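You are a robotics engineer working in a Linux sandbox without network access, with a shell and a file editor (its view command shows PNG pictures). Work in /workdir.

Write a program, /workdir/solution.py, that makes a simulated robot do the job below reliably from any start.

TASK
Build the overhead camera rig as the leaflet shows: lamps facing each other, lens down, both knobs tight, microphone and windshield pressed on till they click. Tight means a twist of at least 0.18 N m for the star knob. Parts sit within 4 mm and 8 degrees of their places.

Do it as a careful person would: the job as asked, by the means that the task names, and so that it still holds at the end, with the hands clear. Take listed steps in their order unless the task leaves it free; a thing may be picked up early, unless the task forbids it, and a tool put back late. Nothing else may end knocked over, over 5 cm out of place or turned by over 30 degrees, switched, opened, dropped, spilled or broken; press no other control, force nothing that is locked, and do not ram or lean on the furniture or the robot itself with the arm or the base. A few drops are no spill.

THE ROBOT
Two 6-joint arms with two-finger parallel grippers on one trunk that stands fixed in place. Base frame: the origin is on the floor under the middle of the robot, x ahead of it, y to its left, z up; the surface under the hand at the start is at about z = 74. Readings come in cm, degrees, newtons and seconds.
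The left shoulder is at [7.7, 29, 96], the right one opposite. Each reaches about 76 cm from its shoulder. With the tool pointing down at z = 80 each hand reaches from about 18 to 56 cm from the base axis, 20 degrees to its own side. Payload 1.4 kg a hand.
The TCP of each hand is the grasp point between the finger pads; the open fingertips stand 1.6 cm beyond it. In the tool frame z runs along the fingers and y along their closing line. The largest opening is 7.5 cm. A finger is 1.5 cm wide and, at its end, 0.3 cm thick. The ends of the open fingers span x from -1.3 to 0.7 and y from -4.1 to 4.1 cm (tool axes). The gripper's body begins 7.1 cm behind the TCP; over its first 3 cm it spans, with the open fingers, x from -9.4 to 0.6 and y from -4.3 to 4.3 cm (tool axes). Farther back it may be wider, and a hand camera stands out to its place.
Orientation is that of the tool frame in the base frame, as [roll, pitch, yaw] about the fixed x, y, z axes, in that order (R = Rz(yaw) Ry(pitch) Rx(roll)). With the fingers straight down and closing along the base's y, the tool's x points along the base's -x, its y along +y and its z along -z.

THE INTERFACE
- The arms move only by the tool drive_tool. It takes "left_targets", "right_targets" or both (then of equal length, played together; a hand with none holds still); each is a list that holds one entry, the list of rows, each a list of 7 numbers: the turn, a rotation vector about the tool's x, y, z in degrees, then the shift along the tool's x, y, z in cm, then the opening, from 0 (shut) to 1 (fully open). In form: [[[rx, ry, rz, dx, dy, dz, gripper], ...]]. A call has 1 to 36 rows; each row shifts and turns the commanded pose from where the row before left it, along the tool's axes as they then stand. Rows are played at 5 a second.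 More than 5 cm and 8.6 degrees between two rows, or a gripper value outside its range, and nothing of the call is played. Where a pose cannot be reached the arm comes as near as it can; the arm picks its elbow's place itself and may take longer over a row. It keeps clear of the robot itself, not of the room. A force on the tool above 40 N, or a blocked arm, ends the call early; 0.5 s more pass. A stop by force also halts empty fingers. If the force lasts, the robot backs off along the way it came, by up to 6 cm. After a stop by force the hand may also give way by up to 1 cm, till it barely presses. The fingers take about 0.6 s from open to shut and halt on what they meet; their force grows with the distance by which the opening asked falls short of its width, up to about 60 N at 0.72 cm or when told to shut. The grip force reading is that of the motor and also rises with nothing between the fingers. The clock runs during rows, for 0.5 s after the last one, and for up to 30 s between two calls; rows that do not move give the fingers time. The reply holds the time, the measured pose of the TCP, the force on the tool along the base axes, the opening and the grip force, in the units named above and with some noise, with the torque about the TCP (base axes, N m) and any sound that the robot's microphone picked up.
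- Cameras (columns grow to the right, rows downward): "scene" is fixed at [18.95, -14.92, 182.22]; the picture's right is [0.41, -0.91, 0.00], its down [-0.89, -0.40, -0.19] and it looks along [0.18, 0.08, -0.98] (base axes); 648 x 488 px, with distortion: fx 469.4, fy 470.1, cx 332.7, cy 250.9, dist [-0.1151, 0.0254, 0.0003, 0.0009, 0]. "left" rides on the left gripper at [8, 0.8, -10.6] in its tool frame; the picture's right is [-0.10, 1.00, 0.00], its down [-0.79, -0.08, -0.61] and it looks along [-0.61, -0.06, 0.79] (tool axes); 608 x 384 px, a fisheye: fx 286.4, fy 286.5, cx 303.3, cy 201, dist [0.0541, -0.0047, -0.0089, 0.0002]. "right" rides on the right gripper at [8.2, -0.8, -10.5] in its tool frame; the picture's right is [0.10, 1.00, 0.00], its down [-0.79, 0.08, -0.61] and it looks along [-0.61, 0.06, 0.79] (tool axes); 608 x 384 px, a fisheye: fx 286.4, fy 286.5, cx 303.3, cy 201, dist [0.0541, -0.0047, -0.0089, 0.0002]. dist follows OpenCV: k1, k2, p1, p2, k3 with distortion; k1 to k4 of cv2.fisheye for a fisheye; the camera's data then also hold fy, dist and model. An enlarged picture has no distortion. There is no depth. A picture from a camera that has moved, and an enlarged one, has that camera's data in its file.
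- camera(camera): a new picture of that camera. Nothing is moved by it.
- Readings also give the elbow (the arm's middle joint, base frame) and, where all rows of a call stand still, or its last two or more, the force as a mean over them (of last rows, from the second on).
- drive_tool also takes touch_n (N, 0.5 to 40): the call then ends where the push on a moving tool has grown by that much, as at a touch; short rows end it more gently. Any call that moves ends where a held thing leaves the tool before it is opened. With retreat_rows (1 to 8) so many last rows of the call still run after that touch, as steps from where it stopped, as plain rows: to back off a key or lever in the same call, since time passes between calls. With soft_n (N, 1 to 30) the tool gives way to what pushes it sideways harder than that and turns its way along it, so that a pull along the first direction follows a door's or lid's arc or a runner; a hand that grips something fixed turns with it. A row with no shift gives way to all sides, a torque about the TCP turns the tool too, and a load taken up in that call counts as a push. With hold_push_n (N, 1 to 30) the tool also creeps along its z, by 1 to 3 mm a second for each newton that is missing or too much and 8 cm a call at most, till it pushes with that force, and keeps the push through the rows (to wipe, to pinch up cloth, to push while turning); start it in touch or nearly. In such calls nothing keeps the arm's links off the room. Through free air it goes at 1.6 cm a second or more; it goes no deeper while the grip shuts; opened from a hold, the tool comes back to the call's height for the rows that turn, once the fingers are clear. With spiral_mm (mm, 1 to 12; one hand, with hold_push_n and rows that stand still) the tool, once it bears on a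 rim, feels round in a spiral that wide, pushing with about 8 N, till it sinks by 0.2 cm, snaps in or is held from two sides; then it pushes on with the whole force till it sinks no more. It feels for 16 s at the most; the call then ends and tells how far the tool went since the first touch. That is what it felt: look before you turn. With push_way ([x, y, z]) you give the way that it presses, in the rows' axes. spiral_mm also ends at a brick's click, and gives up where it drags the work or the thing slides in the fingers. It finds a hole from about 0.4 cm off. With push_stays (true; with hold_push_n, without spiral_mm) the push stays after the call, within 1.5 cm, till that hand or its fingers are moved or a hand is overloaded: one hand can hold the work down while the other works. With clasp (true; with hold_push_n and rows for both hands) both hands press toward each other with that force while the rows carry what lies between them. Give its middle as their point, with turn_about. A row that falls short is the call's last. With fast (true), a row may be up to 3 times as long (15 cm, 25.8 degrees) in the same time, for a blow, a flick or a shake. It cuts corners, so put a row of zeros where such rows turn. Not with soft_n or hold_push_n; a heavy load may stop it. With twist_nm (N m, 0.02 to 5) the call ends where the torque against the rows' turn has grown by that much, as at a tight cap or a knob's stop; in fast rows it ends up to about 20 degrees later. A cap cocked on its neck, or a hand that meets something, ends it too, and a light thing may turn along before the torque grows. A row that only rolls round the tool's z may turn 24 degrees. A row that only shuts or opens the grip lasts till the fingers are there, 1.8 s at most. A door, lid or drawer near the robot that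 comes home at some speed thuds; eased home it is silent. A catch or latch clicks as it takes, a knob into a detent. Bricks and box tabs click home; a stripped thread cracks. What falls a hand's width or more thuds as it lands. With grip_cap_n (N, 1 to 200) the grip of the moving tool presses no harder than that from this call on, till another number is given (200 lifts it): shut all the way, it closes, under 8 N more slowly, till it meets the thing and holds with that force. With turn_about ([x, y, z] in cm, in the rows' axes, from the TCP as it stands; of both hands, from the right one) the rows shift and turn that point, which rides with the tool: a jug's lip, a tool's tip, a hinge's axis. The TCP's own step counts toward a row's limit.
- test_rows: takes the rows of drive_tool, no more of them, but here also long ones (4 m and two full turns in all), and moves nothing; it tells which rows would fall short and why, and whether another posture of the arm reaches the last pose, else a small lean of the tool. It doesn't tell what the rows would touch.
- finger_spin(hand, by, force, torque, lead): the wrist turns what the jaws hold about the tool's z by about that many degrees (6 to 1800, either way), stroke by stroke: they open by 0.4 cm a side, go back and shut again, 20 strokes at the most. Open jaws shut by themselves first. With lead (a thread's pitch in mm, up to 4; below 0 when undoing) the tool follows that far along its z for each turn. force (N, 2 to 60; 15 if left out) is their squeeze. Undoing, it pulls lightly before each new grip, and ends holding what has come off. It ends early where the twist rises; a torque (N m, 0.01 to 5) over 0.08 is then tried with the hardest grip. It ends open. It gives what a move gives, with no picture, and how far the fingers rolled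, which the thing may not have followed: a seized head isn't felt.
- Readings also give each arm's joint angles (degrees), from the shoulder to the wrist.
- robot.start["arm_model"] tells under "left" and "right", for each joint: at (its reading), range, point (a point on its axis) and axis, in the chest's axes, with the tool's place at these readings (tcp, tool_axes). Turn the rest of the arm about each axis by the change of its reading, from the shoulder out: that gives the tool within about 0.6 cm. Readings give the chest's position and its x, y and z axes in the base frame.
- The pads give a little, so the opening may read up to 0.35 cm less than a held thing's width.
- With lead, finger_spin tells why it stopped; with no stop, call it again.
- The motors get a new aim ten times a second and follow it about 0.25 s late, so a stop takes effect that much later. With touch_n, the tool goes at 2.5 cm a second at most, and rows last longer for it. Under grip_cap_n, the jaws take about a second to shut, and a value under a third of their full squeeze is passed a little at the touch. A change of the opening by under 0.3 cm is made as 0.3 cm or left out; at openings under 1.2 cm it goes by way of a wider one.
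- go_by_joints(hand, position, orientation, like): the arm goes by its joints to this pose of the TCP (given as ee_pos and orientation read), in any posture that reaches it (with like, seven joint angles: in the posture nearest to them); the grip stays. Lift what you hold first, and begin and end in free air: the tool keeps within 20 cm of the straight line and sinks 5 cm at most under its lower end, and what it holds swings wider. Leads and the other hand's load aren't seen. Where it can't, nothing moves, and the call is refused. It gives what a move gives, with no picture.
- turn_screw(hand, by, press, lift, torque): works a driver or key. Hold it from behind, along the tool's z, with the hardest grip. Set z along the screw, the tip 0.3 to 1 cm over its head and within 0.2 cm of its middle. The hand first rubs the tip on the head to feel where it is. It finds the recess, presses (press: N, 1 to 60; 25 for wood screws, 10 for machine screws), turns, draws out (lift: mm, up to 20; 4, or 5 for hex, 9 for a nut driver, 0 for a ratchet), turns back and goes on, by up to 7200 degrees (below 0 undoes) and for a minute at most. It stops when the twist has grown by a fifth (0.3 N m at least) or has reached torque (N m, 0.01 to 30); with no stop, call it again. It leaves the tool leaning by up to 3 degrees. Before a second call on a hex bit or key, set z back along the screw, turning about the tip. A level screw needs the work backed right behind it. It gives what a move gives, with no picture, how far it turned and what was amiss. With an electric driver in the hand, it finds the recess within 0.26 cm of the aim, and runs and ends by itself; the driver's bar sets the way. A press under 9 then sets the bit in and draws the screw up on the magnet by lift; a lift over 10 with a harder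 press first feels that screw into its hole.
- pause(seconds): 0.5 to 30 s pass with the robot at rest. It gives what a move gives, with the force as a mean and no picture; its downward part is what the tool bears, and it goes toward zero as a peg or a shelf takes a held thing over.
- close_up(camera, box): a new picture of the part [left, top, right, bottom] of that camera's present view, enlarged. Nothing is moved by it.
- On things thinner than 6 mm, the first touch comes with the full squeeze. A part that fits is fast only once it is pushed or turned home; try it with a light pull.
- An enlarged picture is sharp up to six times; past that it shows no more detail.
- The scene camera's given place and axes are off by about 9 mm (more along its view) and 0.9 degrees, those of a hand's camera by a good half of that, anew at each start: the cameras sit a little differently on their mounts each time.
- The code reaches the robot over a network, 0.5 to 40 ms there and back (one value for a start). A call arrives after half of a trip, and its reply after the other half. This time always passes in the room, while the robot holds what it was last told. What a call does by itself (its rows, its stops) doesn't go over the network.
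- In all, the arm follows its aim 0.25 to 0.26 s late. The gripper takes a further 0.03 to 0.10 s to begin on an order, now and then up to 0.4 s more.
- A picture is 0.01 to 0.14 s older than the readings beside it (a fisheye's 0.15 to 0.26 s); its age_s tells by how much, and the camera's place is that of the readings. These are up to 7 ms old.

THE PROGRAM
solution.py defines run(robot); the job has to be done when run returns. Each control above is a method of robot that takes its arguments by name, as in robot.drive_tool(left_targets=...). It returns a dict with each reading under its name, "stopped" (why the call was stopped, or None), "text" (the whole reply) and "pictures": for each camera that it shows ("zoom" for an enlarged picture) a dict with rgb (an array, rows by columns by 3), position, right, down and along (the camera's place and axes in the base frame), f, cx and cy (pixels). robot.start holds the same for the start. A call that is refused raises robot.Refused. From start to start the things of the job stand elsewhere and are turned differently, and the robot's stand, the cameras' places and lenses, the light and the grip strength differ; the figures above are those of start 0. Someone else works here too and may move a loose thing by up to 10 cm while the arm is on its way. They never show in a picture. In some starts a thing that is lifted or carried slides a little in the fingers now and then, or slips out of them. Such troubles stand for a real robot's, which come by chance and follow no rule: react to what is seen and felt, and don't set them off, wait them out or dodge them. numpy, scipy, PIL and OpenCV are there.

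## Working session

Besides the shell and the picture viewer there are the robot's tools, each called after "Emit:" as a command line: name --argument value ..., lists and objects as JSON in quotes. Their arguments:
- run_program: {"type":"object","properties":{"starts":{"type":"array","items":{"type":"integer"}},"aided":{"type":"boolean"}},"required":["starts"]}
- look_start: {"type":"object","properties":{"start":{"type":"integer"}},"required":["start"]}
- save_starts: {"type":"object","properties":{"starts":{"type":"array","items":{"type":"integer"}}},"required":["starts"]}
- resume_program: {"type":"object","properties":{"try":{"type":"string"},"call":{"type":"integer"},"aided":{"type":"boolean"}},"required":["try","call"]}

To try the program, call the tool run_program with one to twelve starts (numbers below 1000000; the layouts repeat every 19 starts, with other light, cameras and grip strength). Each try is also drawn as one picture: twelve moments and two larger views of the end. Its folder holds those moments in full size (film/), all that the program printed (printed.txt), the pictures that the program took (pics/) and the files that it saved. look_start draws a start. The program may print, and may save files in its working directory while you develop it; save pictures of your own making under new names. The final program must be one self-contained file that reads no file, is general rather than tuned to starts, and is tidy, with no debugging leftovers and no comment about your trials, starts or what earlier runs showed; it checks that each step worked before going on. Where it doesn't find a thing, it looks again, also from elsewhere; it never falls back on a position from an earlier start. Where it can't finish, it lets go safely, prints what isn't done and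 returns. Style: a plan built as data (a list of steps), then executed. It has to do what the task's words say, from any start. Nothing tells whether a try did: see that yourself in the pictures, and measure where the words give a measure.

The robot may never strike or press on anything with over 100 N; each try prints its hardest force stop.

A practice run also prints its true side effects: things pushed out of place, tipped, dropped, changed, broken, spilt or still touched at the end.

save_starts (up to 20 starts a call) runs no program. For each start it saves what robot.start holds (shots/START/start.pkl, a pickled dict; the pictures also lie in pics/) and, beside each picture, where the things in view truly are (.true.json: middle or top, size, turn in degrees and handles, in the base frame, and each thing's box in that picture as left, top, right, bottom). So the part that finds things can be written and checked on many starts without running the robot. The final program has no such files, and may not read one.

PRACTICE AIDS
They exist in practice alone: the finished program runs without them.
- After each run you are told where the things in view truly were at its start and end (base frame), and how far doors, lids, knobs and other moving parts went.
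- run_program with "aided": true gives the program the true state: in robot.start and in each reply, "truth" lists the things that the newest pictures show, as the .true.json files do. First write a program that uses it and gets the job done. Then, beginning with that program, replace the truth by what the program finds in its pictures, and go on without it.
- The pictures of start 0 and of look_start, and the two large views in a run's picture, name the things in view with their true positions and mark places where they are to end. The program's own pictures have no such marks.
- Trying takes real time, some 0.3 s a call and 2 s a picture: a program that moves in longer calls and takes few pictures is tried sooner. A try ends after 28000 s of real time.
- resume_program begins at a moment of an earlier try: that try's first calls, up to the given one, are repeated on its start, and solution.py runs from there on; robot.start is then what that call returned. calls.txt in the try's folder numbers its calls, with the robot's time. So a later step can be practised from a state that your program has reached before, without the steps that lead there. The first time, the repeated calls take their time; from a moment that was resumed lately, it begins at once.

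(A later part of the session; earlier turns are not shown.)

```bash
cd /workdir && python dev/sn.py 044_start303 590 594 596 648 652 665; cat dev/src/i_hands.py
```

```text
THREAD, FULL_TURN = .6, 2160    # how far a knob goes down its stud, and how far it turns on the way
FIRST_TURN = 45                 # by which its thread is made to catch
LOBE, NUDGE = 60, 9             # the angle between its lobes, and the steps by which it is tightened
TIGHT = .32                     # N m as read: the twist that is asked for, and a margin for the wrist's friction
KNOB_GAP = 4.3


def sunk(thing, seat):
    """How far a part is in its seat's mouth, or in the least entered of its mouths."""
    return thing.kind.depth - apply(inv(seat.world) @ thing.world, [(x, 0, 0) for x in thing.kind.mouths])[:, 2].max()


def has_entered(thing, seat):
    T = inv(seat.world) @ thing.world
    return sunk(thing, seat) > thing.kind.lead and length(T[:2, 3]) < .35 and angle_between(T[:3, 2], UP) < 3


def mouth_regions(thing, seat):
    """What has to be seen to line a part up with its seat."""
    top = delta(seat.world, thing.world)[2] + min(thing.shape.high[2], 9)
    return [apply(seat.world @ at(x), box(6, 6, (thing.kind.depth - 2, top))) for x in thing.kind.mouths]


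def centred(hold):
    """A like hold of a knob, with its axis through the middle of the pads and the fingertips well above its foot."""
    hold = pose(-apply(hold, [-.2, 0, .85])) @ hold
    return raised(.6 - apply(hold, FINGERTIP)[:, 2].min())(hold)


class Fitter(Surveyor):
    """Takes parts, sets them down and puts them in their seats."""

    def grasp(self, thing, leg):
        arm, grasp = leg.arm, inv(thing.world) @ leg.pick
        self.open_to(arm, leg.gap)
        self.reach(arm, backed(standoff(thing.shape, leg.hold, leg.gap))(leg.pick))
        self.confirm(arm, thing, again=True)
        pick = nearest_pose(thing.world @ thing.kind.symmetries @ grasp, leg.pick)
        if length(delta(leg.pick, pick)[:3]) > 1.2 or length(delta(leg.pick, pick)[3:]) > 12:
            raise Mishap(f'the {thing.kind.name} has shifted')
        if leg.width > FULL_GAP - .6:
            self.straddle(arm, thing, pick)
        else:
            self.settle(arm, pick, .13, 1.5)
        if thing.flat:
            self.press(arm, raised(-.2)(pick), thing.middle, 1.5)
        self.shut(arm, thing.kind.squeeze)
        note('   shut', arm.gap, 'for', leg.width)  #dbg
        if abs(arm.gap - leg.width + .15) > min(.55, .6 * leg.width):
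            self.withdraw(arm, thing, leg.gap)
            raise Mishap(f'the fingers missed the {thing.kind.name}')
        if thing.stance is on_table:
            thing.origins = [thing.T]
        arm.held, thing.hold = thing, leg.hold
        thing.parent, thing.T, thing.stance = arm.tool, inv(leg.hold), in_hand

    def straddle(self, arm, thing, pick):
        """Gets the fingers round a part that barely fits between them: one goes down first and shoves it along."""
        options = []
        for side in 1, -1:
            out, tip = side * pick[:3, 1], pose(apply(pick, [0, side * FULL_GAP / 2, 1.6]))
            poses = np.array([tip @ motion([*shift * out, *tilt * np.cross(UP, out)]) @ inv(tip) @ pick
                              for shift, tilt in ((.5, 10), (-.35, 10), (-.7, 0))])
            q = arm.solve(poses)
            options.append((min(arm.slack(q).min(), 4 * self.scene.clearance(arm, q, FULL_GAP, [thing]).min()), poses))
        beside, *onward = max(options, key=lambda option: option[0])[1]
        self.settle(arm, beside, .13, 1.5)
        for T in onward:
            self.slide(arm, T, .5)
            note('      straddle', delta(T, arm.tool.T), [o[0] for o in options])  #dbg

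    def lift(self, arm, height=LIFT):
        self.relax(arm)
        arm.held.entered = False
        self.slide(arm, raised(height)(arm.tool.T))

    def check_hold(self, arm, guides=(), regions=None, anew=True):
        """Measures how the part sits in the hand, and tells how well the things are seen that it is lined up with.

        When it is measured anew, it may have slid or swivelled a long way."""
        thing, sight, down = arm.held, unit(arm.camera.T[:3, 3]), -arm.tool.T[2, :3]
        things, regions = [thing, *guides], regions or [thing.region]
        starts = [pose(depth * sight) @ thing.T for depth in (0, .5, -.5, 1, -1)]
        drops = 0, 1.2, 2.4, -1.2, *np.arange(3.6, thing.shape.high[2] / 3, 1.2)
        starts += [pose(drop * down) @ ry(angle) @ thing.T for drop in drops for angle in (0, 15, -15, 30, -30)]
        result = None if anew else self.measure(things, regions, (.4, .15, .06, .04), starts[:5], enough=.4)
        if not result or result.poorest[thing] < .25:
            result = self.measure(things, regions, (1.2, .7, .4, .2, .1, .05), starts, enough=.62)
        if not result or arm.gap < .1:
            raise Mishap(f'the {thing.kind.name} is not seen in the hand')
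        return min((result.clearest[guide] for guide in guides), default=1)

    def best_pose(self, arm, poses, ways, short=0):
        """Of like poses for the held part, the one that suits the arm best and leaves the other arm's view free.

        If need be, the part may stay `short` of it."""
        thing, gap = arm.held, arm.gap + RELEASE
        ways = ways + ways_out(thing.shape, inv(thing.T), gap, len(poses))
        in_view = 2 * (arm.side * (poses @ inv(thing.T))[:, 1, 2]).clip(0)
        for height in 0, short:
            cost = self.scene.rate(arm, raised(height)(poses) @ inv(thing.T), gap, ways, [thing])
            note('   best pose', cost.min(initial=np.inf))  #dbg
            if np.isfinite(cost).any():
                return poses[(cost + in_view).argmin()]
        raise Mishap(f'the {thing.kind.name} cannot be put there as it is held')

    def withdraw(self, arm, thing, gap):
        """Opens the fingers to a gap, or wider where there is room, and backs away from a thing."""
        way, gaps = self.line(arm, backed(APPROACH)(arm.tool.T)), np.minimum(gap + np.array([1.4, .7, 0]), FULL_GAP)
        room = np.array([self.scene.clearance(arm, way, each, [thing], other_arm=False).min() for each in gaps])
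        gap = gaps[np.argmax(room > min(.3, room[-1] - .1))]
        self.open_to(arm, gap)
        self.slide(arm, backed(standoff(thing.shape, inv(thing.world) @ arm.tool.T, gap))(arm.tool.T), 1.5)

    def let_go(self, arm, parent, stance):
        self.relax(arm)
        thing, arm.held = arm.held, None
        thing.attach(parent)
        thing.stance = stance
        self.withdraw(arm, thing, arm.gap + RELEASE + .15)

    def set_down(self, arm, places):
        """Puts the held part down in the best of some poses."""
        thing = arm.held
        place = self.best_pose(arm, combine(places, thing.kind.few_symmetries), [raised(LIFT)])
        self.reach(arm, raised(LIFT)(place) @ inv(thing.T))
        with suppress(Mishap):
            self.check_hold(arm)
        self.settle(arm, raised(.5)(place) @ inv(thing.T), .2)
        self.press(arm, raised(-.15)(place) @ inv(thing.T), thing.middle, .5)
        self.let_go(arm, None, on_table)
        thing.T = place

    def put_aside(self, arm, anyhow):
        """Sets the held part down in a way that it can lie. Failing that, it may be set down anyhow."""
        thing = arm.held
        with suppress(Mishap):
            return self.set_down(arm, stopovers(self.scene, thing) + thing.origins)
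        if arm.held and anyhow:
            self.set_down(arm, combine(at(z=[0, .7, 1.4]), stopovers(self.scene, thing, ry([180, 150, 210]) @ thing.T)))

    def watch_seat(self, arm, seat, elsewhere=False):
        """Has the other arm's camera watch the seat of the held part."""
        kind = arm.held.kind
        mouths = [apply(seat.world @ at(x), box(2.5, 2.5, (kind.depth, kind.depth + 2.5))) for x in kind.mouths]
        self.watch(self.scene.other(arm), np.vstack(mouths), elsewhere)

    def sight_seat(self, arm, seat, guides, anew=False):
        """Measures the held part against its seat, and gives the shift and the turn by which it is off."""
        for needed in (.5, .4, .35):
            if self.check_hold(arm, guides, mouth_regions(arm.held, seat), anew or needed < .5) > needed:
                return delta(seat.world, arm.held.world)
            self.watch_seat(arm, seat, elsewhere=True)
        self.stale = True
        raise Mishap(f'the seat of the {arm.held.kind.name} is not where it was')

    def hover(self, arm, seat, height, tolerance):
        """Holds the part at a height over its seat's mouth. `seat` is a frame on the thing that takes the part."""
        self.settle(arm, raised(arm.held.kind.depth + height)(seat.world) @ inv(arm.held.T), tolerance)

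    def line_up(self, arm, seat, guides):
        """Brings the held part just over its seat, till sight and the motors' readings agree on where it is."""
        for height in (.9, .6, .6):
            self.hover(arm, seat, height, .2)
            expected = delta(seat.world, arm.held.world)
            surprise = self.sight_seat(arm, seat, guides) - expected
            note('   line up', height, expected, surprise)  #dbg
            if length(surprise[:3]) < .12 and length(surprise[3:]) < 1:
                break

    def sink(self, arm, seat, limit):
        """Lowers the held part along its seat's axis, pressing as hard as needed up to a limit."""
        thing, force, clicks = arm.held, 1.0, self.clicks
        height = delta(seat.world, thing.world)[2]
        for _ in range(30):
            goal = max(height - (.2 if force > 1 else .8), -.1)
            stopped = self.press(arm, raised(goal)(seat.world) @ inv(thing.T), seat.world[:3, 3], force)
            was, (x, y, height) = height, delta(seat.world, thing.world)[:3]
            note('     sink', force, delta(seat.world, thing.world), arm.force, level=2)  #dbg
            if stopped or self.clicks > clicks or np.hypot(x, y) > .4 + .03 * force:
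                break
            if was - height < .2 or height < .1:
                if force >= limit or (force > 1 and height < .1 and not thing.kind.clicks):
                    break
                force = min(1.4 * force + 2, limit)
        self.relax(arm)
        if delta(seat.world, thing.world)[2] > height + .25:
            self.press(arm, raised(height)(seat.world) @ inv(thing.T), seat.world[:3, 3], 1)

    def land(self, arm, spot):
        """Sets the held part lightly on a spot of its seat's mouth, and follows it up if it begins to sink."""
        thing, kind = arm.held, arm.held.kind
        self.hover(arm, spot, .35, .1)
        self.press(arm, raised(kind.depth - kind.lead)(spot.world) @ inv(thing.T), spot.world[:3, 3], 1.7)
        deeper = raised(kind.depth - 1.6 * kind.lead)(spot.world) @ inv(thing.T)
        for force in 3, 6:
            if .7 < sunk(thing, spot) / kind.lead < 1.4 and force < kind.push:
                self.press(arm, deeper, spot.world[:3, 3], force)

    def tip_in(self, arm, seat, attempt):
        """Dips a corner of the held part into its seat, pushes it into the seat's corner and rights the part there."""
        thing, kind, options = arm.held, arm.held.kind, []
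        # Per stage: tilt, distance from the walls, height over the rim, push toward each wall and push down.
        stages = [(6, .3, .35, 0, 0), (6, .3, -.45, 0, 1.2), (6, 0, -.45, 2.2, 1.2), (3, 0, -.45, 2.2, 1.7),
                  (0, 0, -.45, 2, 2), (0, 0, -.6, 0, 2)]
        tilt, back, height, side, down = np.vstack([np.linspace(a, b, 5) for a, b in zip(stages, stages[1:])]).T
        for x, y in (1, 1), (-1, -1), (1, -1), (-1, 1):
            corner = pose(np.multiply(kind.corner, [x, y, 1]))
            poses = at(-x * back, -y * back, kind.depth + height) @ corner @ rx(-y * tilt) @ ry(x * tilt) @ inv(corner)
            poses, forces = seat.world @ poses @ inv(thing.T), np.c_[x * side, y * side, -down] @ seat.world[:3, :3].T
            q = arm.solve(poses[[0, 9]])
            room = min(arm.slack(q).min(), 4 * self.scene.clearance(arm, q[0], arm.gap, other_arm=False))
            options.append((room, poses, forces))
        options.sort(key=lambda option: -option[0])
        _, poses, forces = options[attempt % max(1, sum(option[0] > 2 for option in options))]
        self.settle(arm, poses[0], .15)
        self.rub(arm, poses, seat.world[:3, 3], forces)

    def catch(self, arm, spot, bar):
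        """Gives the held knob a first turn on its stud, and tells by a light pull whether the thread has caught.

        If it has, the knob either stays down or takes this end of the bar along."""
        knob, rest = arm.held, bar.T
        poses = spot.world @ at(z=THREAD) @ rz(np.linspace(0, -FIRST_TURN, 7)) @ inv(knob.T)
        self.rub(arm, poses, spot.world[:3, 3], -3 * UP)
        self.lift(arm, 1.2)
        end = delta(bar.world, spot.world)[0]
        tilted = rest @ at(-end) @ ry(-np.degrees([0, .4, .8, 1.2]) / (2 * end)) @ at(end)
        self.measure([bar, knob], mouth_regions(knob, spot), (.4, .15, .06, .04), tilted)
        gap, bar.T = delta(bar.world, knob.world)[2] - bar.shape.high[2], rest
        note('   pull', gap, delta(spot.world, knob.world), arm.force)  #dbg
        if gap < THREAD + .55:
            self.press(arm, poses[-1], spot.world[:3, 3], 3)
        return gap < THREAD + .55

    def enter(self, arm, seat, guides):
        """Gets the held part into its seat's mouth, by sight and then by feel."""
        thing, drift = arm.held, np.zeros(2)
        for attempt in range(12 if thing.kind.corner else 40):
            if attempt % 12 == 8:
                self.watch_seat(arm, seat, elsewhere=True)
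            if attempt % 4 == 0:
                self.line_up(arm, seat, guides)
            offset = apply(rz(137.5 * attempt), [.025 * attempt ** .5, 0, 0])[:2]
            spot = Frame(at(*offset - drift), seat)
            if thing.kind.corner:
                self.tip_in(arm, seat, attempt)
            else:
                self.land(arm, spot)
            drift += .3 * (delta(seat.world, thing.world)[:2] - offset).clip(-.3, .3)
            note('     at', delta(seat.world, thing.world), arm.force, level=2)  #dbg
            if thing.kind is KNOB:
                thing.entered = self.catch(arm, spot, guides[-1])
            elif sunk(thing, seat) > .75 * thing.kind.lead:
                self.sight_seat(arm, seat, guides)
                thing.entered = has_entered(thing, seat)
            if thing.entered:
                thing.turned = FIRST_TURN
                return
            if sunk(thing, seat) > -.4:
                self.lift(arm, sunk(thing, seat) + .7)
        raise Mishap(f'the {thing.kind.name} does not go into its seat')

    def swing_range(self, arm, knob, seat):
        """The angles about the seat's axis at which the hand's strokes begin and end."""
        angles = np.arange(-180, 181, 5)
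        q = arm.solve(swung(seat.world, angles)(arm.tool.T))
        room = self.scene.clearance(arm, q, KNOB_GAP, [knob])
        blocked = (arm.slack(q) < 1) | (room < min(room[angles == 0] - .25, .1))
        low = angles[blocked & (angles < 0)].max(initial=-185) + 5
        high = angles[blocked & (angles > 0)].min(initial=185) - 5
        stroke = min(high - low if high - low < LOBE else (high - low) // LOBE * LOBE, 3 * LOBE)
        note('   swing', low, high, stroke)  #dbg
        if stroke < 40:
            raise Mishap('there is no room to turn the knob')
        end = np.clip(-stroke, (low + high - stroke) / 2 - 10, (low + high - stroke) / 2 + 10).clip(low, high - stroke)
        return end + stroke, end

    def screw(self, arm, seat, post):
        """Turns the held knob down its stud, stroke by stroke, till it bears a twist of TIGHT, and lets it go.

        A twist that comes sooner than the thread's end counts only if it comes again after fresh grips."""
        self.travel(self.scene.other(arm), PARK)
        knob, arm.held = arm.held, None
        yaw = delta(seat.world, knob.world)[5]
        hold, yaw = rz(yaw) @ inv(knob.T), yaw + knob.turned
        knob.attach(post)
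        knob.stance, (begin, end) = in_seat, self.swing_range(arm, knob, seat)
        angle, resists, stops = 0, False, []

        def on_stud(angles):
            return seat.world @ at(z=THREAD * max(1 - knob.turned / FULL_TURN, 0)) @ rz(angles)

        def swing(to, force, **options):
            """Gives the angle that the hand has got to."""
            poses = on_stud(np.linspace(angle, to, int(abs(to - angle) / 7) + 2)[1:]) @ hold
            self.rub(arm, poses, seat.world[:3, 3], -force * UP, **options)
            return to + delta(seat.world @ rz(to), arm.tool.T @ inv(hold))[5]

        for _ in range(120):
            if angle < end + NUDGE or knob.turned in stops:
                self.relax(arm)
                self.open_to(arm, KNOB_GAP)
                hold = centred(hold)
                angle, resists = swing(begin - 15 * (len(stops) % 3), 0), False
                self.settle(arm, on_stud(angle) @ hold, .2)
                self.shut(arm, 20)
            if resists:
                self.shut(arm, 60)
            if arm.gap < 2.3:
                raise Mishap('the fingers have slipped off the knob')
            was, angle = angle, swing(angle - NUDGE, 1) if resists else swing(end, 3, twist_nm=.3)
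            knob.turned += was - angle
            knob.T = inv(post.world) @ on_stud(yaw - knob.turned)
            note('     nudge' if resists else '     stroke', knob.turned, delta(seat.world, arm.tool.T @ inv(hold)), arm.torque, arm.gap, level=2)  #dbg
            if resists and arm.torque[2] > TIGHT and arm.gap > 2.3:
                stops.append(knob.turned)
                if knob.turned > .95 * FULL_TURN or sum(knob.turned - stop < LOBE for stop in stops) > 2:
                    self.relax(arm)
                    return self.withdraw(arm, knob, KNOB_GAP)
            resists = not resists or arm.torque[2] > TIGHT / 2
            if knob.turned > 1.7 * FULL_TURN:
                knob.entered = False
                break
        raise Mishap('the knob does not get tight')

    def shift_grip(self, arm, height):
        """Takes a part that stands in its seat higher up."""
        thing, T = arm.held, arm.held.world
        self.open_to(arm, arm.gap + RELEASE)
        self.settle(arm, raised(height)(arm.tool.T))
        self.shut(arm, thing.kind.squeeze)
        thing.T = inv(arm.tool.T) @ T

    def push_home(self, arm, seat, guides):
        """Pushes the held part down its seat, and tells whether it clicked."""
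        thing, kind, clicks = arm.held, arm.held.kind, self.clicks
        for extra in (1, 1.2, 1.3):
            self.sink(arm, seat, kind.push * extra)
            if kind.clicks and self.clicks > clicks:
                thing.T = inv(arm.tool.T) @ seat.world @ rz(delta(seat.world, thing.world)[5])
                return True
            miss = self.sight_seat(arm, seat, guides)
            note('   sunk', miss, self.clicks - clicks)  #dbg
            if sunk(thing, seat) < kind.depth / 2 and not has_entered(thing, seat):
                self.lift(arm, sunk(thing, seat) + 1)
                raise Mishap(f'the {kind.name} does not go home')
            too_deep = apply(thing.hold, FINGERTIP)[:, 2].min() - apply(inv(thing.T), FINGERTIP)[:, 2].min()
            if .15 < miss[2] < too_deep and extra < 1.3:
                self.shift_grip(arm, too_deep)
            elif miss[2] < .25 and not kind.clicks:
                break
        return False

    def inspect(self, thing, seat, guides):
        """Whether a part that has been let go sits in its seat. In doubt, it is looked at again from elsewhere."""
        home, seen = inv(thing.parent.world) @ seat.world, False
        for arm in None, *self.arms:
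            if arm:
                self.watch(arm, thing.region, elsewhere=True)
            if self.measure([thing, *guides], [thing.region], (.5, .25, .12, .06), [home, home @ at(z=.5), thing.T]):
                miss, seen = delta(seat.world, thing.world), True
                note('   seated', miss)  #dbg
                thing.entered = has_entered(thing, seat)
                if length(miss[:3] * [1, 1, .75]) < .27 and length(miss[3:5 if thing.kind.round else 6]) < 4:
                    return True
        if not seen:
            self.lose(thing)
        return False
```

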